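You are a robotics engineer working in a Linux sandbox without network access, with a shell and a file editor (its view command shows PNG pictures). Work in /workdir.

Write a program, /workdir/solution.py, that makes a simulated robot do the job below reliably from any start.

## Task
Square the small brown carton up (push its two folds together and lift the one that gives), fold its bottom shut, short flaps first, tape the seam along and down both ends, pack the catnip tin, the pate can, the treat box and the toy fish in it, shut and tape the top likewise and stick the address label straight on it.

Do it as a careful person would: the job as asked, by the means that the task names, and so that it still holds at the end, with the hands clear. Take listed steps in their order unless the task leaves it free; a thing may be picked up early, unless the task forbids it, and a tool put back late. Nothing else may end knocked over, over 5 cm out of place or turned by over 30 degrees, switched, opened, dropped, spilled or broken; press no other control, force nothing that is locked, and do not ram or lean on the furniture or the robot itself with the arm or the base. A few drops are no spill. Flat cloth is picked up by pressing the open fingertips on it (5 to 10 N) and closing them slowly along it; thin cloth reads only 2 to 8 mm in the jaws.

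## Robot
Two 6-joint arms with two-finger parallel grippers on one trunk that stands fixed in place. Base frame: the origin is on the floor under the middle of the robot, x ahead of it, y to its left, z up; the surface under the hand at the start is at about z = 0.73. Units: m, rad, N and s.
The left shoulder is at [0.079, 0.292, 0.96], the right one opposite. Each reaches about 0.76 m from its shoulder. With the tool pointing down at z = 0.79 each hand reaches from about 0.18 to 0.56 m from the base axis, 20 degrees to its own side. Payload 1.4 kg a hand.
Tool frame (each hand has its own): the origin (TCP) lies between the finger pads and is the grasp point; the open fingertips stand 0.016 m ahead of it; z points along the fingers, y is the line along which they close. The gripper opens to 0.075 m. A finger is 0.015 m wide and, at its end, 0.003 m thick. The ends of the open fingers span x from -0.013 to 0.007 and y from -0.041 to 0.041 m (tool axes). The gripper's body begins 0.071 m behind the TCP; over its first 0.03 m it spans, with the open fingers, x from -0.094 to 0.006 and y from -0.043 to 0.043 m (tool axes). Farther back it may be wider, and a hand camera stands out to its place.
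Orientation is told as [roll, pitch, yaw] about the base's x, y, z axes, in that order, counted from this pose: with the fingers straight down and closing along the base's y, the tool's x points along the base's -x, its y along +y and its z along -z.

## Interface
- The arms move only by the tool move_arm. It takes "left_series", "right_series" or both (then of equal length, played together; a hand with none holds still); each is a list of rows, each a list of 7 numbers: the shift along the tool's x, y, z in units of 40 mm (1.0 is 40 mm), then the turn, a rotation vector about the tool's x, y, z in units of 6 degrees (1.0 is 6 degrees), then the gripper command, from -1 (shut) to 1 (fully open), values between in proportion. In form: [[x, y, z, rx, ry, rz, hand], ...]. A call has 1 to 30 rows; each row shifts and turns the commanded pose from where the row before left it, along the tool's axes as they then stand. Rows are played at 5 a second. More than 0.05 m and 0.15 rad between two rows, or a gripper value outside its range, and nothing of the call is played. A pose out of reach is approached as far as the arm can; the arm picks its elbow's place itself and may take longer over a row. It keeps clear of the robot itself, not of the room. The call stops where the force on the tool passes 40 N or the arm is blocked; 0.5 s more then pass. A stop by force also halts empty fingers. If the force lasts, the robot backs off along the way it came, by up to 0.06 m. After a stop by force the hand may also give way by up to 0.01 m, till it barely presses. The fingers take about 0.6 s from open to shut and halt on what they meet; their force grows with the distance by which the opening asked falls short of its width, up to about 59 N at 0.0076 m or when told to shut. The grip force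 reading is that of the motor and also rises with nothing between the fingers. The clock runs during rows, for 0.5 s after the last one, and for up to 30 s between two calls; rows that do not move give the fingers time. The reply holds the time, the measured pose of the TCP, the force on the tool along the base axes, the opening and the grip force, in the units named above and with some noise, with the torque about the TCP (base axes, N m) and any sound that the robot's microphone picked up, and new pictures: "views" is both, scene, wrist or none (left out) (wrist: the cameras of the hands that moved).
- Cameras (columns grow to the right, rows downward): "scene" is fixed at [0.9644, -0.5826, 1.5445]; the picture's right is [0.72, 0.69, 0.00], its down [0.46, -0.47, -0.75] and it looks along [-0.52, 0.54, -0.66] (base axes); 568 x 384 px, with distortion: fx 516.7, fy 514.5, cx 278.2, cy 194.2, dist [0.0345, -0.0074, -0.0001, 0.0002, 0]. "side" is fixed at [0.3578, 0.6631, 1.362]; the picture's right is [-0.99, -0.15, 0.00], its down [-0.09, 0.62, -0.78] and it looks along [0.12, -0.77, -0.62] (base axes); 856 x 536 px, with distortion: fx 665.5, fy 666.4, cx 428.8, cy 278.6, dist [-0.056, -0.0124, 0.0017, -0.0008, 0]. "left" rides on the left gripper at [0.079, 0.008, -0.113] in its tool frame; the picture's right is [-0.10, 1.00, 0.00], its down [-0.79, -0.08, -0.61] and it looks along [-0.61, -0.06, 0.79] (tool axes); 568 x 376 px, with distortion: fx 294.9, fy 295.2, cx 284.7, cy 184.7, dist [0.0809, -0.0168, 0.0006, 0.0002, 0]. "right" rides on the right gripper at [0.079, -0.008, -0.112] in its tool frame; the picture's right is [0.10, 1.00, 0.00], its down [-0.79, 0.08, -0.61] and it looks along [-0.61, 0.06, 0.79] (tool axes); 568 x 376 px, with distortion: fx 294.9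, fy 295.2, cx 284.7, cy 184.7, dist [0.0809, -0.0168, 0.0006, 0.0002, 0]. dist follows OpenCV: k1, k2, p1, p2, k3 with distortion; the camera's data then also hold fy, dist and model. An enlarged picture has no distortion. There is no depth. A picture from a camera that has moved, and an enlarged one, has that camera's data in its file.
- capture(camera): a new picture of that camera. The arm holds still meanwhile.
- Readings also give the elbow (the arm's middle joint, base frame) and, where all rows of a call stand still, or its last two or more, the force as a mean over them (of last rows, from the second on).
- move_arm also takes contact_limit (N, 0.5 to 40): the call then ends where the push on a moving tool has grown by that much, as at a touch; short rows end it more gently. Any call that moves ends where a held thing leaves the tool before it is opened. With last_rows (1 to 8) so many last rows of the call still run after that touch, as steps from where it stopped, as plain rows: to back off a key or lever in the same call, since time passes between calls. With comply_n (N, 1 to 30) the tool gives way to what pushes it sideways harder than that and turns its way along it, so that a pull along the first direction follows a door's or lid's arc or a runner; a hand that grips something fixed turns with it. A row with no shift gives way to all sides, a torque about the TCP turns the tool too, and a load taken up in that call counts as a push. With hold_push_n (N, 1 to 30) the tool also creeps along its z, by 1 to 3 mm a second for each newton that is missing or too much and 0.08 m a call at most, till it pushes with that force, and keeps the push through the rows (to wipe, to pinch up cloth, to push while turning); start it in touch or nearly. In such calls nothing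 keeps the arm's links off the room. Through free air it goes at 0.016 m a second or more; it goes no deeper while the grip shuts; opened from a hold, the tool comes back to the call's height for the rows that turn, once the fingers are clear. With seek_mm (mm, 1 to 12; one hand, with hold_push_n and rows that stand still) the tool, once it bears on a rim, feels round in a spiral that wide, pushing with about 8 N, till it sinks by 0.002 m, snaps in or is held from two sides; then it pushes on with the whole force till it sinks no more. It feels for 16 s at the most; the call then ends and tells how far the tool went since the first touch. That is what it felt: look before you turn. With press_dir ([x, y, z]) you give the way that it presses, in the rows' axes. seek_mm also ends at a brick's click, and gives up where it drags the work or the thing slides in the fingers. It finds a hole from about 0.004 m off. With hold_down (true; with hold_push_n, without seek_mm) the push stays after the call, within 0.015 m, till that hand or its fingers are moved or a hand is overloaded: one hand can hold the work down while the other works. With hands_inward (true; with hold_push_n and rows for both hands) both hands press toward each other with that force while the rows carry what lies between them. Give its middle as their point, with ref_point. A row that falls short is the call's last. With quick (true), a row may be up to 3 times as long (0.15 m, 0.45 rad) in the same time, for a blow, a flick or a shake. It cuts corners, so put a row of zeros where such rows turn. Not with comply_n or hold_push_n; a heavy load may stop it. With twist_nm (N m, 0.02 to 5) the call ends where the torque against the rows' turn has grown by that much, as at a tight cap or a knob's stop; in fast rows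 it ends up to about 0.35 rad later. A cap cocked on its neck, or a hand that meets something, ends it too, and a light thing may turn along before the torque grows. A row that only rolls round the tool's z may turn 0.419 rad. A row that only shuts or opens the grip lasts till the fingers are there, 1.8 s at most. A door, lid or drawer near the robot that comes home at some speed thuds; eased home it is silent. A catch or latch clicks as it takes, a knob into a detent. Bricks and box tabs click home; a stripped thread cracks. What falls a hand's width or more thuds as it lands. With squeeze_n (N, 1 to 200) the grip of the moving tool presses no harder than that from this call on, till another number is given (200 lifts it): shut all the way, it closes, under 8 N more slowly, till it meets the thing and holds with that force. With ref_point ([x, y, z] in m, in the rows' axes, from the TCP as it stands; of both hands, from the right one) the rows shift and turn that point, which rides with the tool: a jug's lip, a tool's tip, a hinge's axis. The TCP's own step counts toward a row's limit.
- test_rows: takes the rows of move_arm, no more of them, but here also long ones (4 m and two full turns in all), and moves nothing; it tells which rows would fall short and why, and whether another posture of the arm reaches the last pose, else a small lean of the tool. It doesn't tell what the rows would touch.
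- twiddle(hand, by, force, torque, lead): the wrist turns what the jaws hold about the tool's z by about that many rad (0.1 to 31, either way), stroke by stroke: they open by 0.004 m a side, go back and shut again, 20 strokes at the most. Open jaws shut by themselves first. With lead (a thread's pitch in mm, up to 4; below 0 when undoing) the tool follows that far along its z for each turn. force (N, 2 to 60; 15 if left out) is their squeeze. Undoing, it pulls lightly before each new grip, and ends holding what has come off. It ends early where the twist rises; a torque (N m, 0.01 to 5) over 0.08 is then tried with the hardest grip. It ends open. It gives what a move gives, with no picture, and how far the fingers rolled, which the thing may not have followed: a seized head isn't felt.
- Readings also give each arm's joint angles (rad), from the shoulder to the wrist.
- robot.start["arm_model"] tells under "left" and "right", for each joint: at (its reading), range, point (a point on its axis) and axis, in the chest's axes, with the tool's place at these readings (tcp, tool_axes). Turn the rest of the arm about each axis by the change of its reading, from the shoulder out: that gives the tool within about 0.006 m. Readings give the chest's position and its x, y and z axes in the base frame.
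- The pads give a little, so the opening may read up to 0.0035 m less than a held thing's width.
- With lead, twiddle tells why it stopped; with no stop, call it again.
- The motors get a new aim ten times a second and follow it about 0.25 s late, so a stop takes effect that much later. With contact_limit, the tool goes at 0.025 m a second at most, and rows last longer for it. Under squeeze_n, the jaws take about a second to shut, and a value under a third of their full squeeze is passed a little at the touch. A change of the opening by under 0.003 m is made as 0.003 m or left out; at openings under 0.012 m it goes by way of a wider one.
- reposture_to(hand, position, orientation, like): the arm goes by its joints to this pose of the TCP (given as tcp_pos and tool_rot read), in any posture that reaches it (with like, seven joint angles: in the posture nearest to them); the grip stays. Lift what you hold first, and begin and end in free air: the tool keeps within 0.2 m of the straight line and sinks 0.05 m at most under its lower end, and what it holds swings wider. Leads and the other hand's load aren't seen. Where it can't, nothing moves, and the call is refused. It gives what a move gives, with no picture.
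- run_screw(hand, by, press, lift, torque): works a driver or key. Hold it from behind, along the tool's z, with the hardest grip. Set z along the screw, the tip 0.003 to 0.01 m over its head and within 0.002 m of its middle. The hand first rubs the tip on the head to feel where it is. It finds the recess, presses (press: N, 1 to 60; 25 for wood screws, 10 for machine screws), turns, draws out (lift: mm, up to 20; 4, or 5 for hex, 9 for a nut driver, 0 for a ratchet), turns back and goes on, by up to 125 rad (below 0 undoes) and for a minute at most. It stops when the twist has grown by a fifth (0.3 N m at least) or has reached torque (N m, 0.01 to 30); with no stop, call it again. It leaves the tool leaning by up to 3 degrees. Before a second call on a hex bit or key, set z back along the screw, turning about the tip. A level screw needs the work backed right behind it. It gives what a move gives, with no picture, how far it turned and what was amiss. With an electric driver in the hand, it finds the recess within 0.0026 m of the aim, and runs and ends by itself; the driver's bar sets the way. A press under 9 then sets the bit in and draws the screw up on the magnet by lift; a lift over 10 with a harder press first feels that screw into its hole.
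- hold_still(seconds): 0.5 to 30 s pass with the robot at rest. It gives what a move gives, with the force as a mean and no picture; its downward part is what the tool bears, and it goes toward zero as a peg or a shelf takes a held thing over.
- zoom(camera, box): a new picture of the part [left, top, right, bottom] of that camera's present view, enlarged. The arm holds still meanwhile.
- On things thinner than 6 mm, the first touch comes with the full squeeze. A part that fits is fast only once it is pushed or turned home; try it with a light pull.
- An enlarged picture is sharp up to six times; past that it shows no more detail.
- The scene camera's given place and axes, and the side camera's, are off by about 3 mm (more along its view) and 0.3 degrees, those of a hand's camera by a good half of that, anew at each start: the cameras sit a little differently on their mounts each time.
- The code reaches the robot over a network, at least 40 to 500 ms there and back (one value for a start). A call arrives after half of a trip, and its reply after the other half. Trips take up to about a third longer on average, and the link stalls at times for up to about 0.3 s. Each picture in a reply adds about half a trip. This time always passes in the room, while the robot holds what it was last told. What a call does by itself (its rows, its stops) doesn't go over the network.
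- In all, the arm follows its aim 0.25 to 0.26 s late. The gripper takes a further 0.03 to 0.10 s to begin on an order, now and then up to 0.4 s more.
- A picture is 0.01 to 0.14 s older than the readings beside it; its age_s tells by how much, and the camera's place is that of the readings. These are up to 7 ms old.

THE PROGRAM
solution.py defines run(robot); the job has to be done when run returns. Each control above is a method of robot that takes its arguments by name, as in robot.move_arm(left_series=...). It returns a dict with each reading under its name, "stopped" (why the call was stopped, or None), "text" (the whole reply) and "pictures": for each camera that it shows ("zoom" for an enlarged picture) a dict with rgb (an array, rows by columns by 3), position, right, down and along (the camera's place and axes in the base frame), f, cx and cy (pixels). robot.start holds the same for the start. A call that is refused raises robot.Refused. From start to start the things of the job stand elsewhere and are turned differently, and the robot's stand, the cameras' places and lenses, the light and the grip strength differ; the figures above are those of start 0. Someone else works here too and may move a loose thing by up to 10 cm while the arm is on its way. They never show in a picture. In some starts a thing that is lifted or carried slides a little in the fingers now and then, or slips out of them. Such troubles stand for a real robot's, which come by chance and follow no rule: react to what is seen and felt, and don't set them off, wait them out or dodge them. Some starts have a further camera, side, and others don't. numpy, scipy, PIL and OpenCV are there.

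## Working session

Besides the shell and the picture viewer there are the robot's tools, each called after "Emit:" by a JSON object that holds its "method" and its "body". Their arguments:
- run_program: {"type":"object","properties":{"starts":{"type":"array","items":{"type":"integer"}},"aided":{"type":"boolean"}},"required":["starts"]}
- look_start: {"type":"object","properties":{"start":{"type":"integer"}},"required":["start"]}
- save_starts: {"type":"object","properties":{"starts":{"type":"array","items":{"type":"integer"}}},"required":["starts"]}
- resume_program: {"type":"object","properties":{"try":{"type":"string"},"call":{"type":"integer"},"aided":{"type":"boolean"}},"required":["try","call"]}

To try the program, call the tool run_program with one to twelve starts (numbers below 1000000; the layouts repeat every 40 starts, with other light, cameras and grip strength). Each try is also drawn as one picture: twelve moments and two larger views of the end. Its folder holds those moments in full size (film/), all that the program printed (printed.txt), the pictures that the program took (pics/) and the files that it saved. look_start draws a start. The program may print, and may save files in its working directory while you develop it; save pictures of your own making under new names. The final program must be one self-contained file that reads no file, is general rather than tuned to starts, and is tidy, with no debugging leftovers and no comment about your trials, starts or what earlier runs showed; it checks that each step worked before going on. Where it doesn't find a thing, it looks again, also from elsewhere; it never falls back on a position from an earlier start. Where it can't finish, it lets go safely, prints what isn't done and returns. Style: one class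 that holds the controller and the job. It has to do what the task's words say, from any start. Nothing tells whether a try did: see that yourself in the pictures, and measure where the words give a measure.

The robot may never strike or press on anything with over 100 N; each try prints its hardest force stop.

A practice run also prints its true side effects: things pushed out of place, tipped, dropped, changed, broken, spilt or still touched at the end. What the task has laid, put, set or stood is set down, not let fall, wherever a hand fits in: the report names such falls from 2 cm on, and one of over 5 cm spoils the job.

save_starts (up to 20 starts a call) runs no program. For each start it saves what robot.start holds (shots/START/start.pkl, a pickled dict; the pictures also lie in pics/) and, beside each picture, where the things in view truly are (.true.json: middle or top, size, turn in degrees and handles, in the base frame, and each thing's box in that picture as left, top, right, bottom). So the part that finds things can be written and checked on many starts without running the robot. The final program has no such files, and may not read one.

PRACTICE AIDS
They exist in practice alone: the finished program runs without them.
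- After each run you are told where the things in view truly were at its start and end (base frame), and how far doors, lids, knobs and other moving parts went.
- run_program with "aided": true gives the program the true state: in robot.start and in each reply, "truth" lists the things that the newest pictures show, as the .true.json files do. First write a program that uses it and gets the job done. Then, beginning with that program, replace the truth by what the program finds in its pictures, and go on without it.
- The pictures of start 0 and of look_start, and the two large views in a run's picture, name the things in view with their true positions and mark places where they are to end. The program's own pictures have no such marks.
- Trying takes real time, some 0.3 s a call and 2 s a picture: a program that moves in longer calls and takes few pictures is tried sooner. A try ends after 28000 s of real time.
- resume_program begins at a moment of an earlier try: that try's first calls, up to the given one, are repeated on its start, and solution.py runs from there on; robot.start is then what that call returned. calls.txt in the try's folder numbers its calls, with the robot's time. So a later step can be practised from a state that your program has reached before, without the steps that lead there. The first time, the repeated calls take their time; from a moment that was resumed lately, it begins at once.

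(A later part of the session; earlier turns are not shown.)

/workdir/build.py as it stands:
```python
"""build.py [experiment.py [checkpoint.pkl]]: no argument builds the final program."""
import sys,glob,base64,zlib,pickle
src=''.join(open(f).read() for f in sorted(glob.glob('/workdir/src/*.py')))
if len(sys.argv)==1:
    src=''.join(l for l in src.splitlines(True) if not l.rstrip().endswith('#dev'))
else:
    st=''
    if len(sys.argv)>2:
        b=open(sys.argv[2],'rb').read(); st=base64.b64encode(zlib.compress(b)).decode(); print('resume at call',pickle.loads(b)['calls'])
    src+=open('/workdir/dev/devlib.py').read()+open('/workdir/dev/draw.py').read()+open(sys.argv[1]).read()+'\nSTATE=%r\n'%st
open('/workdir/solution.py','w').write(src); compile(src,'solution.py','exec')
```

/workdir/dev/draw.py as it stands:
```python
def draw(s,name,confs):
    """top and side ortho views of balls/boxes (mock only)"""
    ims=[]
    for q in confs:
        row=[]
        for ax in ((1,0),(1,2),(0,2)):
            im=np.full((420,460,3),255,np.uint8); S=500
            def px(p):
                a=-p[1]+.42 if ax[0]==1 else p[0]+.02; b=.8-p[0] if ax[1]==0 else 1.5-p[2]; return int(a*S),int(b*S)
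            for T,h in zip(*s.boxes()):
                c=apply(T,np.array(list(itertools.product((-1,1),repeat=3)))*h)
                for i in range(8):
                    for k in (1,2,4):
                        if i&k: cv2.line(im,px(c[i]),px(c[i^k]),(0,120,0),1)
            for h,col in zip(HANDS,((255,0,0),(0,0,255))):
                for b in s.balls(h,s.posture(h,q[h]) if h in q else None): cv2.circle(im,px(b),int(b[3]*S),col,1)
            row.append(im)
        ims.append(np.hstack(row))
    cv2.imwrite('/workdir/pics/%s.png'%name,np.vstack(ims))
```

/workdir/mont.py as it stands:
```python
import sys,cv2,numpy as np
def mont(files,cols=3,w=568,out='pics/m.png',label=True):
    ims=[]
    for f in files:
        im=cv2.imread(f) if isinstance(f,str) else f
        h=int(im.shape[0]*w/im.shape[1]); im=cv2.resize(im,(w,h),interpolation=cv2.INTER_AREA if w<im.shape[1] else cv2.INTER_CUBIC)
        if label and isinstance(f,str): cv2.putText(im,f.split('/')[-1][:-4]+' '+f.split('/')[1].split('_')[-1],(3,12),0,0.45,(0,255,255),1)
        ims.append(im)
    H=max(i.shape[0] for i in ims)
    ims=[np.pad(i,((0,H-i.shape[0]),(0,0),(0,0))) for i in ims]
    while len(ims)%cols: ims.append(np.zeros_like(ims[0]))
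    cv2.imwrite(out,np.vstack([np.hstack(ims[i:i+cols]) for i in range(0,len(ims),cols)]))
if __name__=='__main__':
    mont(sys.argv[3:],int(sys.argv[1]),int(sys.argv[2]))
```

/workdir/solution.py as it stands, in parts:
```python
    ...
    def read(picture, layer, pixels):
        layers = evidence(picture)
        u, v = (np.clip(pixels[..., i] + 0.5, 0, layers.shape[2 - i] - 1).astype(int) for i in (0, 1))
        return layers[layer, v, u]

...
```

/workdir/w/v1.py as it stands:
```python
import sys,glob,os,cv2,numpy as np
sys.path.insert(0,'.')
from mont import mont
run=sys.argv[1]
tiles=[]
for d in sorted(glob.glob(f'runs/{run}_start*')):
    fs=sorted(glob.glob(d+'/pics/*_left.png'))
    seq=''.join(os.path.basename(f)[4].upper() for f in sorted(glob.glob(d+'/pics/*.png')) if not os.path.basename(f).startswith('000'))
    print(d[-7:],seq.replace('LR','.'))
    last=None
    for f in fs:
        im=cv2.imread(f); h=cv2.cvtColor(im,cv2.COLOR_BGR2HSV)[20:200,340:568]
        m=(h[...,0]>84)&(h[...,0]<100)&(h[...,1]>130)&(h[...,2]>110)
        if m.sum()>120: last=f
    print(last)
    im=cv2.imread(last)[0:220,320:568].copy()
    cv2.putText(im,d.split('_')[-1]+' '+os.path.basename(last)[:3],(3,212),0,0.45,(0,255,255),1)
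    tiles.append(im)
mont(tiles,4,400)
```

View /workdir/pics/m.png

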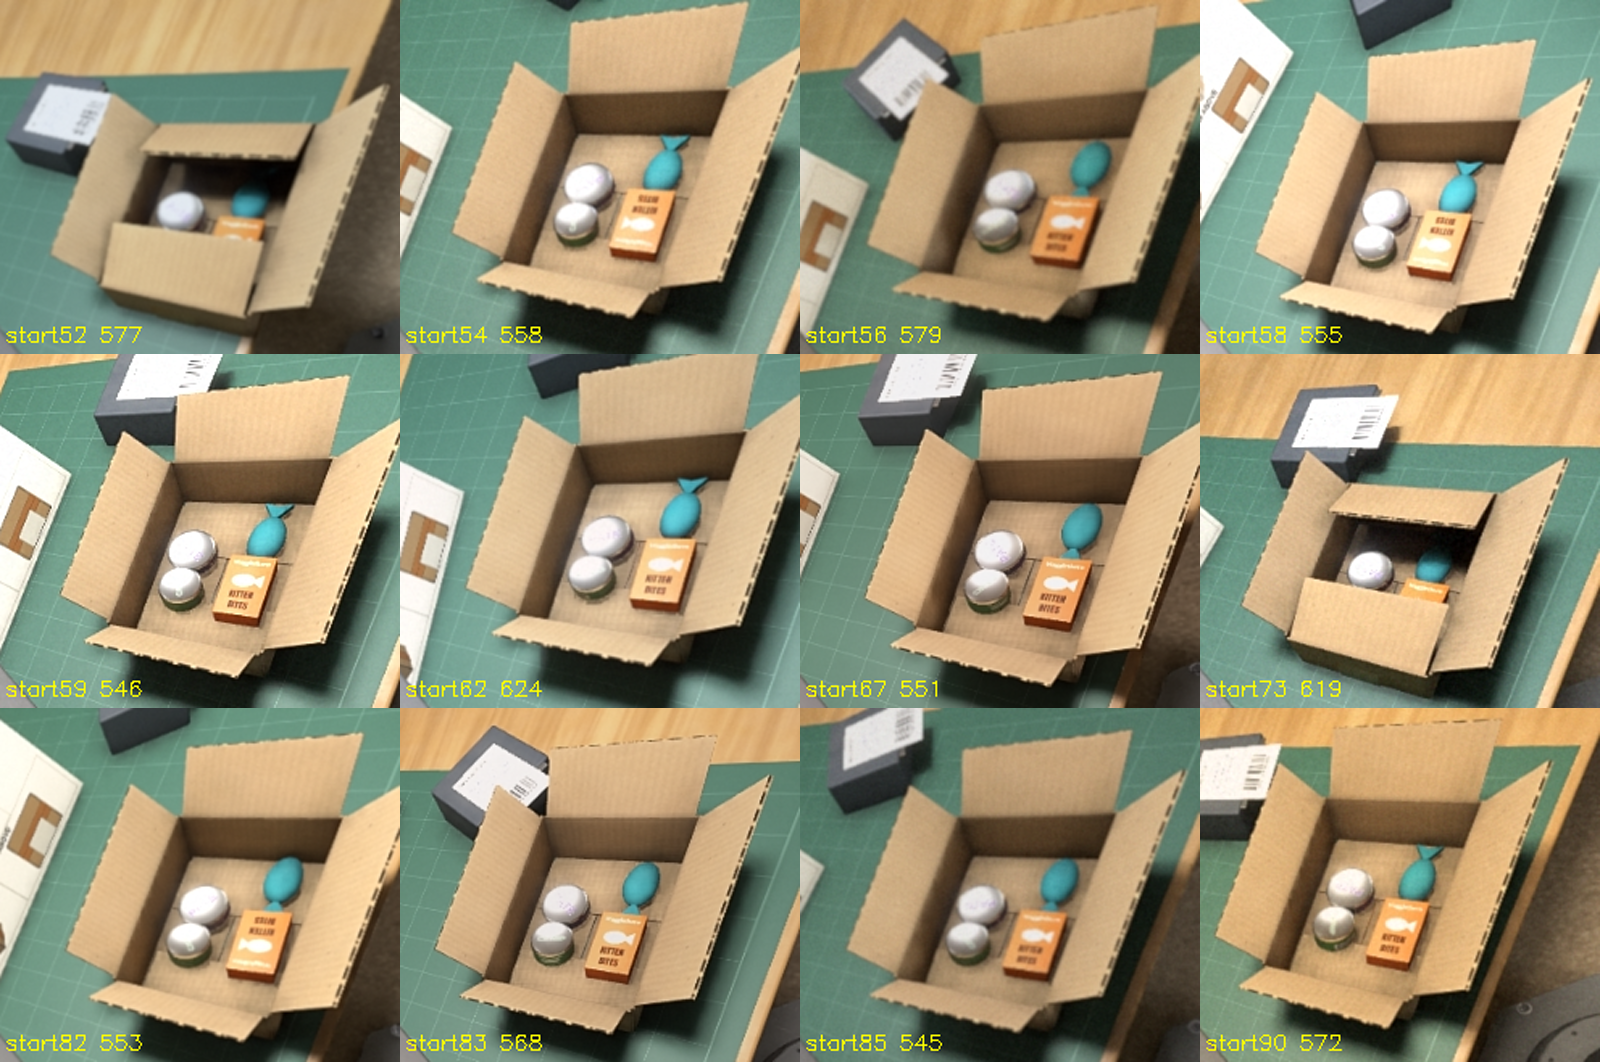

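```bash
cd /workdir && for s in 52 62 73 59; do echo $s; ls runs/072_start$s/pics | grep png | tail -n +29 | sed 's/_left.png/L/;s/_right.png/R/' | tr '\n' ' '; echo; done; cat src/80_tape*
```

```text
52
053L 054R 057R 061R 065R 078R 081R 097R 118L 119R 134L 135R 176L 177R 194L 195R 213L 214R 233L 234R 236L 251L 255L 256R 266L 267R 301L 302R 304L 314L 315R 370L 371R 384L 385R 399L 400R 410L 411R 425L 426R 440L 441R 443R 449L 463L 464R 466R 475L 486L 487R 490R 498L 512L 513R 515R 521L 538L 539R 549L 550R 577L 578R 594L 595R 605L 606R 635L 636R 638L 651L 659L 661L 672L 680L 683L 694L 695R 750L 751R 754L 771L 773L 774R 778R 790L 805L 806R 813L 814R 
62
054L 055R 058R 075R 089R 104R 108R 129R 146L 147R 160L 161R 202L 203R 219L 220R 229L 230R 248L 249R 265L 266R 269L 284L 287L 288R 298L 299R 335L 336R 339L 351L 352R 412L 413R 425L 426R 439L 440R 449L 450R 466L 467R 482L 483R 485R 491L 506L 507R 509R 511R 514L 515R 518R 522R 539L 540R 542R 548L 560L 561R 565R 572L 585L 586R 588R 597L 613L 614R 624L 625R 652L 653R 668L 669R 679L 680R 707L 708R 710L 719L 729L 734L 744L 745R 800L 801R 804L 821L 823L 824R 826R 834L 846L 847R 853L 854R 
73
054L 055R 060R 077R 096R 117R 136L 137R 151L 152R 165L 166R 178L 179R 219L 220R 235L 236R 254L 255R 274L 275R 278L 280L 294L 298L 299R 310L 311R 343L 344R 346L 356L 357R 413L 414R 427L 428R 440L 441R 450L 451R 467L 468R 483L 484R 486R 493L 507L 508R 511R 518L 529L 530R 532R 539L 552L 553R 555R 562L 579L 580R 590L 591R 619L 620R 638L 639R 649L 650R 678L 679R 681L 692L 693R 748L 749R 752L 766L 768L 769R 771R 779L 791L 792R 798L 799R 
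59
054L 055R 058R 071R 086R 103R 106R 122L 124R 138L 139R 180L 181R 195L 196R 214L 215R 232L 233R 235L 249L 253L 254R 264L 265R 297L 298R 301L 312L 313R 371L 372R 385L 386R 398L 399R 407L 408R 422L 423R 437L 438R 441R 446L 458L 459R 463R 470L 482L 483R 487R 489R 491L 492R 494R 499L 512L 513R 515R 520L 535L 536R 546L 547R 574L 575R 591L 592R 604L 605R 634L 635R 637L 650L 651R 707L 708R 712L 730L 732L 733R 735R 742L 754L 755R 764L 765R 

    # ------------------------------------------------------------ taping

    def take_gun(self, grasp):
        self.opening[LEFT] = 0.05
        self.pick_up(LEFT, GUN, grasp)

    def lay_gun(self, T):
        """See to it that the gun lies at T. If no one grip takes it there, it is gripped anew at its resting place."""
        def is_there():
            distance, angle = apart(self.things[GUN] @ pose(ROLL), T @ pose(ROLL))
            return distance < 0.015 and angle < 0.12

        def rate(least, place, grip):
            poses = [*hovering(self.things[GUN] @ gun_grasp(*grip)), *hovering(place @ gun_grasp(*grip))]
            return self.ease(LEFT, poses, self.boxes(GUN), least=least)

        def carry():
            self.opening[LEFT] = 0.05
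            for place in (T, self.gun_rest):
                ease, (grip,) = self.best(lambda least, grip: rate(least, place, grip), GUN_GRIPS, enough=0.4)
                self.note("pick", "gun", round(ease, 2), grip)  #dev
                if ease >= 0:
                    self.take_gun(gun_grasp(*grip))
                    self.put_down(LEFT, place)
                    return self.see(GUN, LEFT)
            raise RuntimeError("the tape gun is out of reach")

        self.achieve(is_there, carry, park=False)

    def turn_gun(self):
        """Lay the gun across the mat's left edge, where the hand can grip it either way round."""
        self.opening[LEFT] = 0.05

        def rest(ahead, yaw):
            return level(self.front + ahead, self.side - 0.065, MAT + GUN_HEIGHT, yaw) @ pose(-ROLL)

        def plan(*place):
            return [T for flipped in (False, True) for T in hovering(rest(*place) @ gun_grasp(flipped))]

        places = (0.08, 0.11, 0.14, 0.17), np.arange(-1.9, -0.6, 0.1)
        self.gun_rest = rest(*self.pick(LEFT, plan, *places, but=(GUN,), enough=0.7))
        self.lay_gun(self.gun_rest)

    def taping_plan(self, K, least=-np.inf):
        """How easily the carton at K is taped, and where the right hand holds it: first on the seam, then beside it."""
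        seam, grasp, boxes = K @ SEAM, gun_grasp(True), self.boxes(CARTON, GUN, *SIZE)
        poses = [seam @ gun_at(run)[0] @ grasp for run in (-TAPE_RUN, -CORNER, HANDOVER, 0.03, CORNER, TAPE_RUN)]
        with self.as_if_holding(LEFT, GUN, grasp):
            ease = self.ease(LEFT, poses, boxes, least=least)
            if ease <= least:
                return ease, []
            arms = [self.balls(LEFT, self.posture(LEFT, T)) for T in poses]
        on_seam = FULL_OPENING, arms[:3], ((0.055, 0.04), (0,), (0.8, 0.96, 1.1, 1.22), (0.8, 0.95))
        beside_it = 0.04, arms[2:], ((0, 0.03, -0.03), (-0.06,), (1.3, 1.57, 1.05), (0.8, 0.95, 0.6))
        holds = []
        for opening, passing, choices in (on_seam, beside_it):
            self.opening[RIGHT] = opening
            rating, picks = self.best(
                lambda floor, *p: self.ease(RIGHT, hovering(seam @ press_pose(*p), 0.02), boxes, passing, floor),
                *choices, enough=0.8)
            ease, holds = min(ease, rating), holds + [picks]
        return ease, holds

    def taping_ease(self, K, least):
        return self.taping_plan(K, least)[0]

    def shut_long_flaps(self, seam, hold):
        """Press one long flap down with one fingertip, and roll the hand about that till the other is shut too."""
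        pivot, (*_, bearing, tilt) = vec(0, -FULL_OPENING / 2, 0), hold
        x, y, _ = apply(level(*hold[:2], 0, bearing), pivot)
        radius, ajar = WIDTH / 2 + y + 0.004, min(1.0, *self.flaps[0, LONG::2])

        def at(angle, roll, up, swivel):
            on_flap = press_pose(x, radius * np.sin(angle) - WIDTH / 2, bearing - swivel * roll, tilt)
            return seam @ shifted(on_flap, (radius * np.cos(angle) + up) * Z) @ level(0, 0, 0, roll) @ pose(-pivot)

        def plan(swivel):
            stages = (ajar, 1.05), ((ajar + SQUARE) / 2, 1.05), *((SQUARE, roll) for roll in (1.05, 0.6, 0.25, 0))
            return [at(ajar, 1.05, 0.04, swivel), *(at(*stage, 0.004, swivel) for stage in stages)]

        def press(force, share, *poses):
            self.push[RIGHT] = -force * Z, share * pivot + TIP * Z
            self.move(0.06, right=list(poses))
            self.err("shut", RIGHT); self.snap("shut", seam[:3, 3], .35, ("scene",)) if force in (5, 14) else 0  #dev

        self.opening[RIGHT] = FULL_OPENING
        above, *way = plan(*self.pick(RIGHT, plan, (0.4, 0.6, 0.8), but=(CARTON, *SIZE), enough=0.3))
        self.reach(RIGHT, above, 0.003)
        self.move(0.08, right=way[0])
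        press(2, 1, way[1])
        press(5, 1, *way[2:4])
        press(8, 0.4, way[4])
        press(11, 0.1, way[5])
        press(14, 0, shifted(way[5], -0.004 * Z))
        for _ in range(3):
            if abs(self.here(RIGHT)[2, 1]) > 0.015:
                press(14, 0, self.aim(RIGHT) @ level(0, 0, 0, -1.5 * self.here(RIGHT)[2, 1]))
        require(norm(self.lag(RIGHT)) < 0.018 and abs(self.here(RIGHT)[2, 1]) < 0.04, "the long flaps do not close")

    def raise_gun(self, T):
        """Bring the gun to T in the grip for taping. If it slides in the jaws on the way, it is gripped anew."""
        grasp = gun_grasp(True)
        for allowed in (0.0045, 0.0045, 0.007):
            if apart(self.things[GUN], self.gun_rest)[0] > 0.03:
                self.lay_gun(self.gun_rest)
            self.take_gun(grasp)
            self.reach(LEFT, T @ grasp)
            if self.gun_slide() < allowed:
                return grasp
            self.put_down(LEFT, self.gun_rest)
            self.see(GUN, LEFT)
        raise RuntimeError("the tape gun keeps sliding in the hand")

    def roller_place(self, seam):
        return apply(inverse(seam) @ self.here(LEFT) @ inverse(self.carried[LEFT][1]), ROLLER)

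    def roll(self, seam, *runs):
        """Roll the gun over these stations, lightly round a corner. Tape that unwinds is heard to rip."""
        grasp, sounds = self.carried[LEFT][1], ""
        roller = apply(inverse(grasp), ROLLER)
        for run in runs:
            (T, normal), place = gun_at(run), self.roller_place(seam)
            past = vec(min(run, run_at(place) + 0.02), run) - np.sign(run) * CORNER
            press = np.interp(past, ROUND_CORNER, ROLLER_PRESS).min()
            drive = np.interp(past[0], ROUND_CORNER, ROLLER_DRIVE)
            self.push[LEFT] = seam[:3, :3] @ (drive * np.cross(Y, normal) - press * normal), roller
            aside = apply(inverse(seam) @ self.aim(LEFT), roller)[1] - place[1] / 2
            proud = (place - apply(T, ROLLER)) @ normal * (press > 5)
            self.move(0.04, left=seam @ shifted(T, np.clip(aside * Y + proud * normal, -0.02, 0.02)) @ grasp)
            sounds += str(self.reply.get("heard"))
            self.note("roll", round(run * 1000), (1000 * self.roller_place(seam)).round(), self.reply.get("heard")); sounds += "rip" * MOCK  #dev
            require(abs(run) > 0.163 or "snap" not in str(self.reply.get("heard")), "the tape has torn")
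            require(-0.045 < run_at(self.roller_place(seam)) - run < 0.09, "the roller has left its way")
        self.check_hold(LEFT)
        require("rip" in sounds, "the tape does not stick")
        require(run_at(self.roller_place(seam)) > runs[-1] - 0.018, "the roller is stuck")

    def tape_seam(self):
        """Hold the long flaps down and run the gun up the near end, along the seam and down the far end."""
        self.taped = False
        self.see_carton()
        if self.flaps[0, LONG::2].min() > 1.2:
            self.flaps[0, LONG::2], self.carton_seen = 1.3, False
            self.see_carton()
        if self.flaps[0, LONG::2].max() < 1.2:
            self.fold_long_flaps()
            self.bring_carton(self.taping_ease, *TAPING_PLACE)
        seam = self.carton_frame(X) @ SEAM
        grasp = self.raise_gun(seam @ shifted(gun_at(-CORNER)[0], vec(-0.035, 0.09, 0.07)))
        self.see_carton()
        require(apart(seam, self.things[CARTON] @ SEAM)[0] < 0.02, "the carton is not where it was")
        seam = self.things[CARTON] @ SEAM
        ease, (first, second) = self.taping_plan(self.things[CARTON])
        self.note("pick", "tape", round(ease, 2), first, second)  #dev

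        def hold(picks, up=0.0):
            return shifted(seam @ press_pose(*picks), up * Z)

        def gun(run, off, up=0.0, tilt=None):
            T, normal = gun_at(run, tilt)
            return seam @ shifted(T, off * normal + up * Z) @ grasp

        self.shut_long_flaps(seam, first)
        self.move(left=[gun(-TAPE_RUN, 0.02, 0.09), gun(-TAPE_RUN, 0.012)])
        self.settle(LEFT, point=apply(inverse(grasp), ROLLER), within=0.003, tries=3)
        self.push[LEFT] = 2.5 * seam[:3, 0], apply(inverse(grasp), ROLLER)
        self.move(0.02, left=gun(-TAPE_RUN, 0))
        near, far = ROUND_CORNER - CORNER, ROUND_CORNER + CORNER
        self.roll(seam, -TAPE_RUN, -0.168, -0.158, *near[:2])
        shoved = max(0, self.roller_place(seam)[0] + CORNER - 0.001)
        seam = seam @ pose(shoved * X)
        self.roll(seam, *near[2:], -0.064, HANDOVER)

        del self.push[RIGHT]
        self.opening[RIGHT] = 0.04
        self.move(0.08, right=[hold(first, 0.03), hold(second, 0.03)])
        self.push[RIGHT] = -13 * Z, TIP * Z
        self.move(0.04, right=hold(second))
        self.flaps[0, LONG::2] = SQUARE
        self.remember(CARTON, self.things[CARTON])
        self.roll(seam, -0.03, -0.005, 0.02, 0.04, 0.06, 0.075, far[0])
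        self.roll(seam, *far[1:], 0.168, TAPE_RUN)

        self.push[LEFT] = -2 * seam[:3, 0], apply(inverse(grasp), ROLLER)
        for tilt in (0.67, 0.59, 0.51, 0.43, 0.35):
            self.move(0.04, left=gun(TAPE_RUN, 0, tilt=tilt))
            if "snap" in str(self.reply.get("heard")):
                break
        self.note("cut", tilt, self.reply.get("heard"))  #dev
        del self.push[LEFT]
        self.move(0.06, left=[gun(TAPE_RUN, 0.02, 0, tilt), gun(TAPE_RUN, 0.02, 0.09, tilt)])
        self.push.clear()
        self.move(right=hold(second, 0.03))
        self.taped = True

    def tape_end(self):
        self.taped = False
        self.achieve(lambda: self.taped and self.see_tape(), self.tape_seam, tries=8)
```

```bash
cd /workdir && A=runs/072_start52/pics; B=runs/072_start62/pics; C=runs/072_start59/pics; D=runs/072_start54/pics; python3 mont.py 6 300 $A/638_left.png $A/651_left.png $A/659_left.png $A/661_left.png $A/672_left.png $A/683_left.png $B/710_left.png $B/719_left.png $B/729_left.png $B/734_left.png $B/744_left.png $B/745_right.png $B/509_right.png $B/511_right.png $B/518_right.png $B/522_right.png $B/540_right.png $B/542_right.png $C/483_right.png $C/487_right.png $C/489_right.png $C/494_right.png $C/103_right.png $C/106_right.png $D/456_right.png $D/460_right.png $D/472_right.png $D/477_right.png $A/057_right.png $A/061_right.png $A/065_right.png $A/078_right.png $A/081_right.png $B/104_right.png $B/108_right.png $B/129_right.png
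```

```text
(no output)
```

View /workdir/pics/m.png

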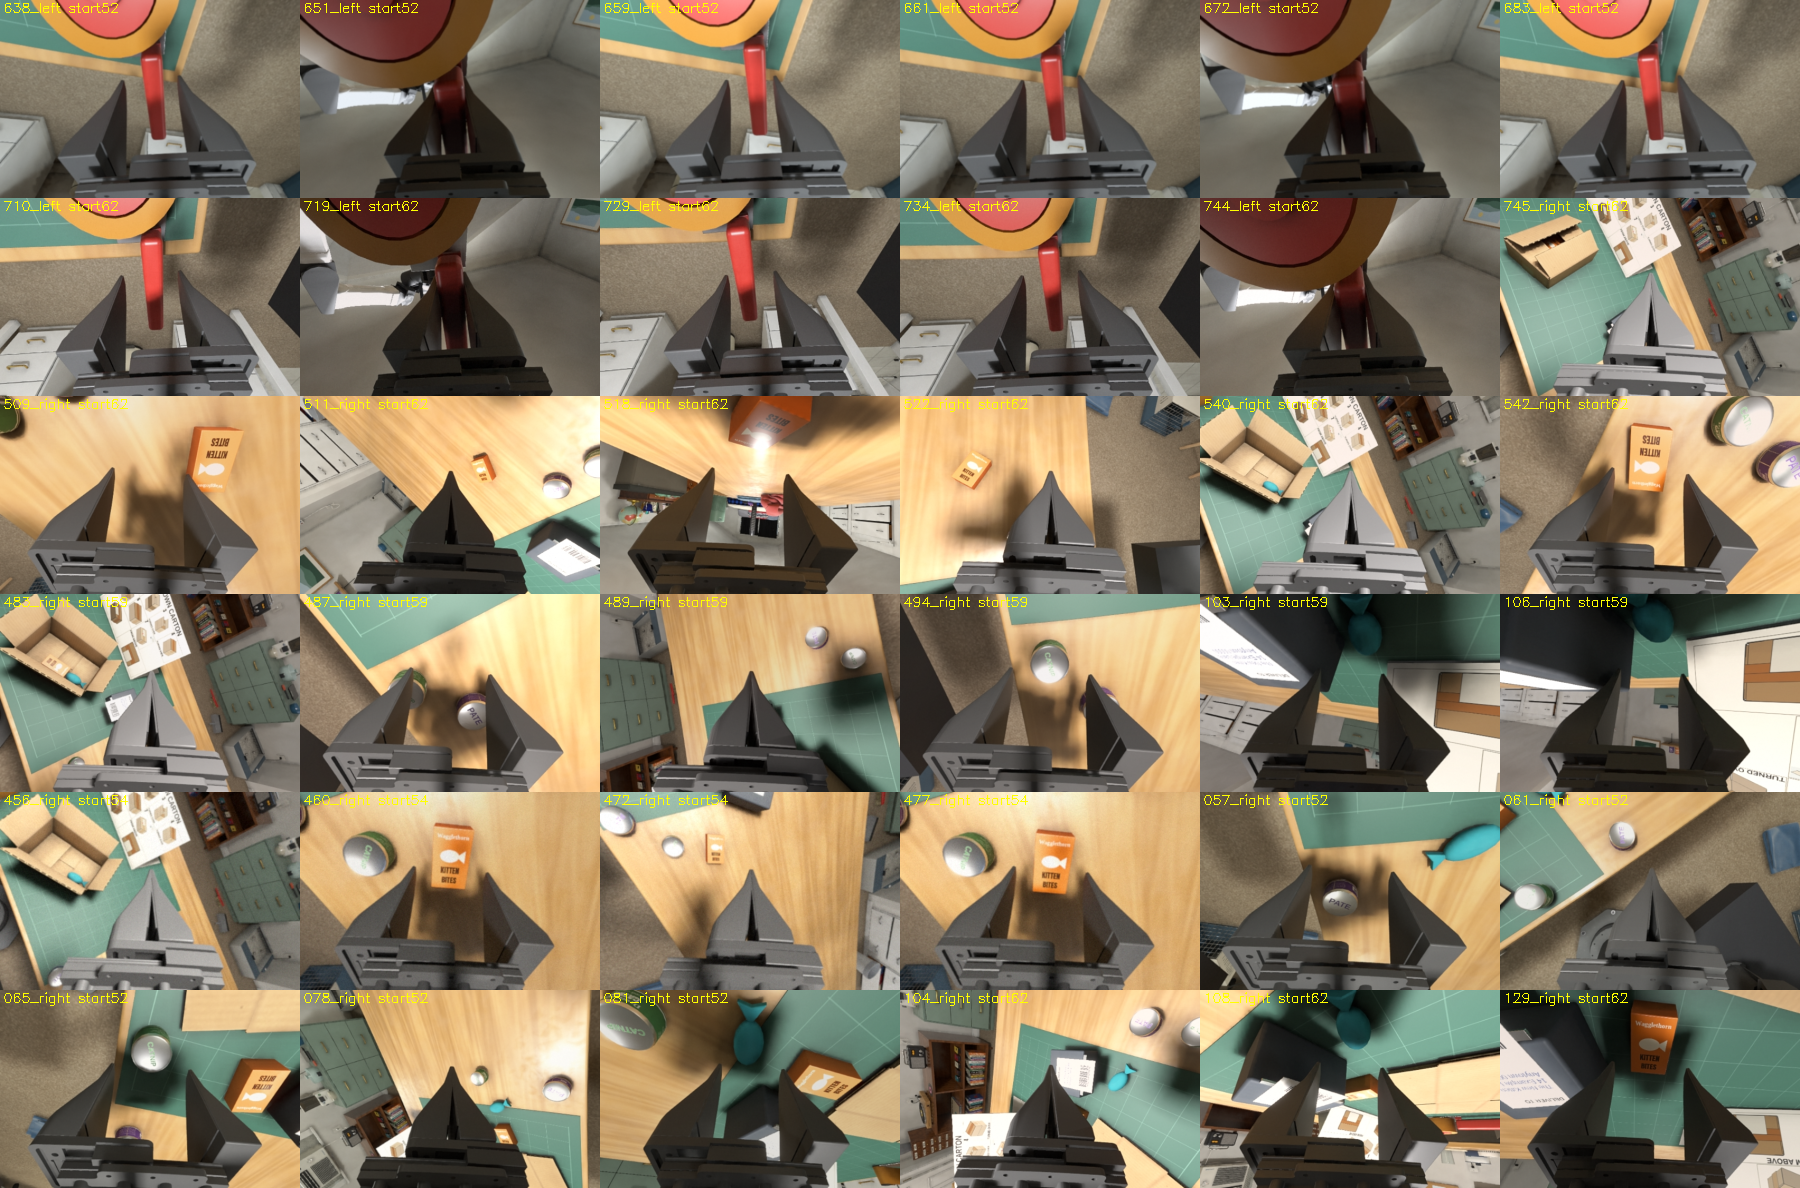

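```bash
cd /workdir
cat dev/f1.py; python3 build.py dev/f1.py; python3 -c "import ast;ast.parse(open('solution.py').read())"; wc -l solution.py; df -h . | tail -1
```

```text
def experiment(s):
    import time; t0=time.time()
    s.watch=(); s.step=getattr(s,'step',0)
    while s.step<min(len(s.steps()),LAST):
        f=s.steps()[s.step][1]; n=f.__name__
        if n=='turn_over': s.end='top'; s.carton_seen=not MOCK
        if MOCK: print(n)
        f(); s.step+=1; s.mark('%d'%s.step); s.note('DONE',n,'real %.0f cpu %.0f'%(time.time()-t0,time.process_time()))
    s.watch=('address label','','red tape gun'); s.snap('done',s.things[CARTON][:3,3],.4)
LAST=99
def noisy(name,mean,sd):
    f=getattr(Packer,name)
    def g(s,*a):
        r=f(s,*a)
        if MOCK and NOISE:
            e=NOISE*RNG.normal(mean,sd); K=s.things[CARTON]; M=level(*(K[:2,3]+e[:2]/1000),0,np.radians(e[2]))@pose(-K[:3,3]*(1,1,0))
            for k in [n for n in SIZE if s.is_packed(n)]+[CARTON]: s.remember(k,M@s.things[k])
        return r
    setattr(Dev,name,g)
for a in (('drag_flat',(0,0,0),(9,10,4)),('push_folds',(0,-22,0),(5,7,2)),('tip_up',(-10,0,-2),(6,6,3)),('shift_carton',(0,0,0),(5,5,2)),('slide_carton',(0,0,0),(5,5,2)),('roll_over',(-5,0,0),(5,5,3)),
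          ('fold_pair',(6,0,-1),(4,4,2)),('crease',(5,0,0),(3,3,2)),('spread_pair',(5,0,0),(4,4,2))): noisy(*a)
2832 solution.py
/dev/vda        252G  9.1G   73G  12% /
```

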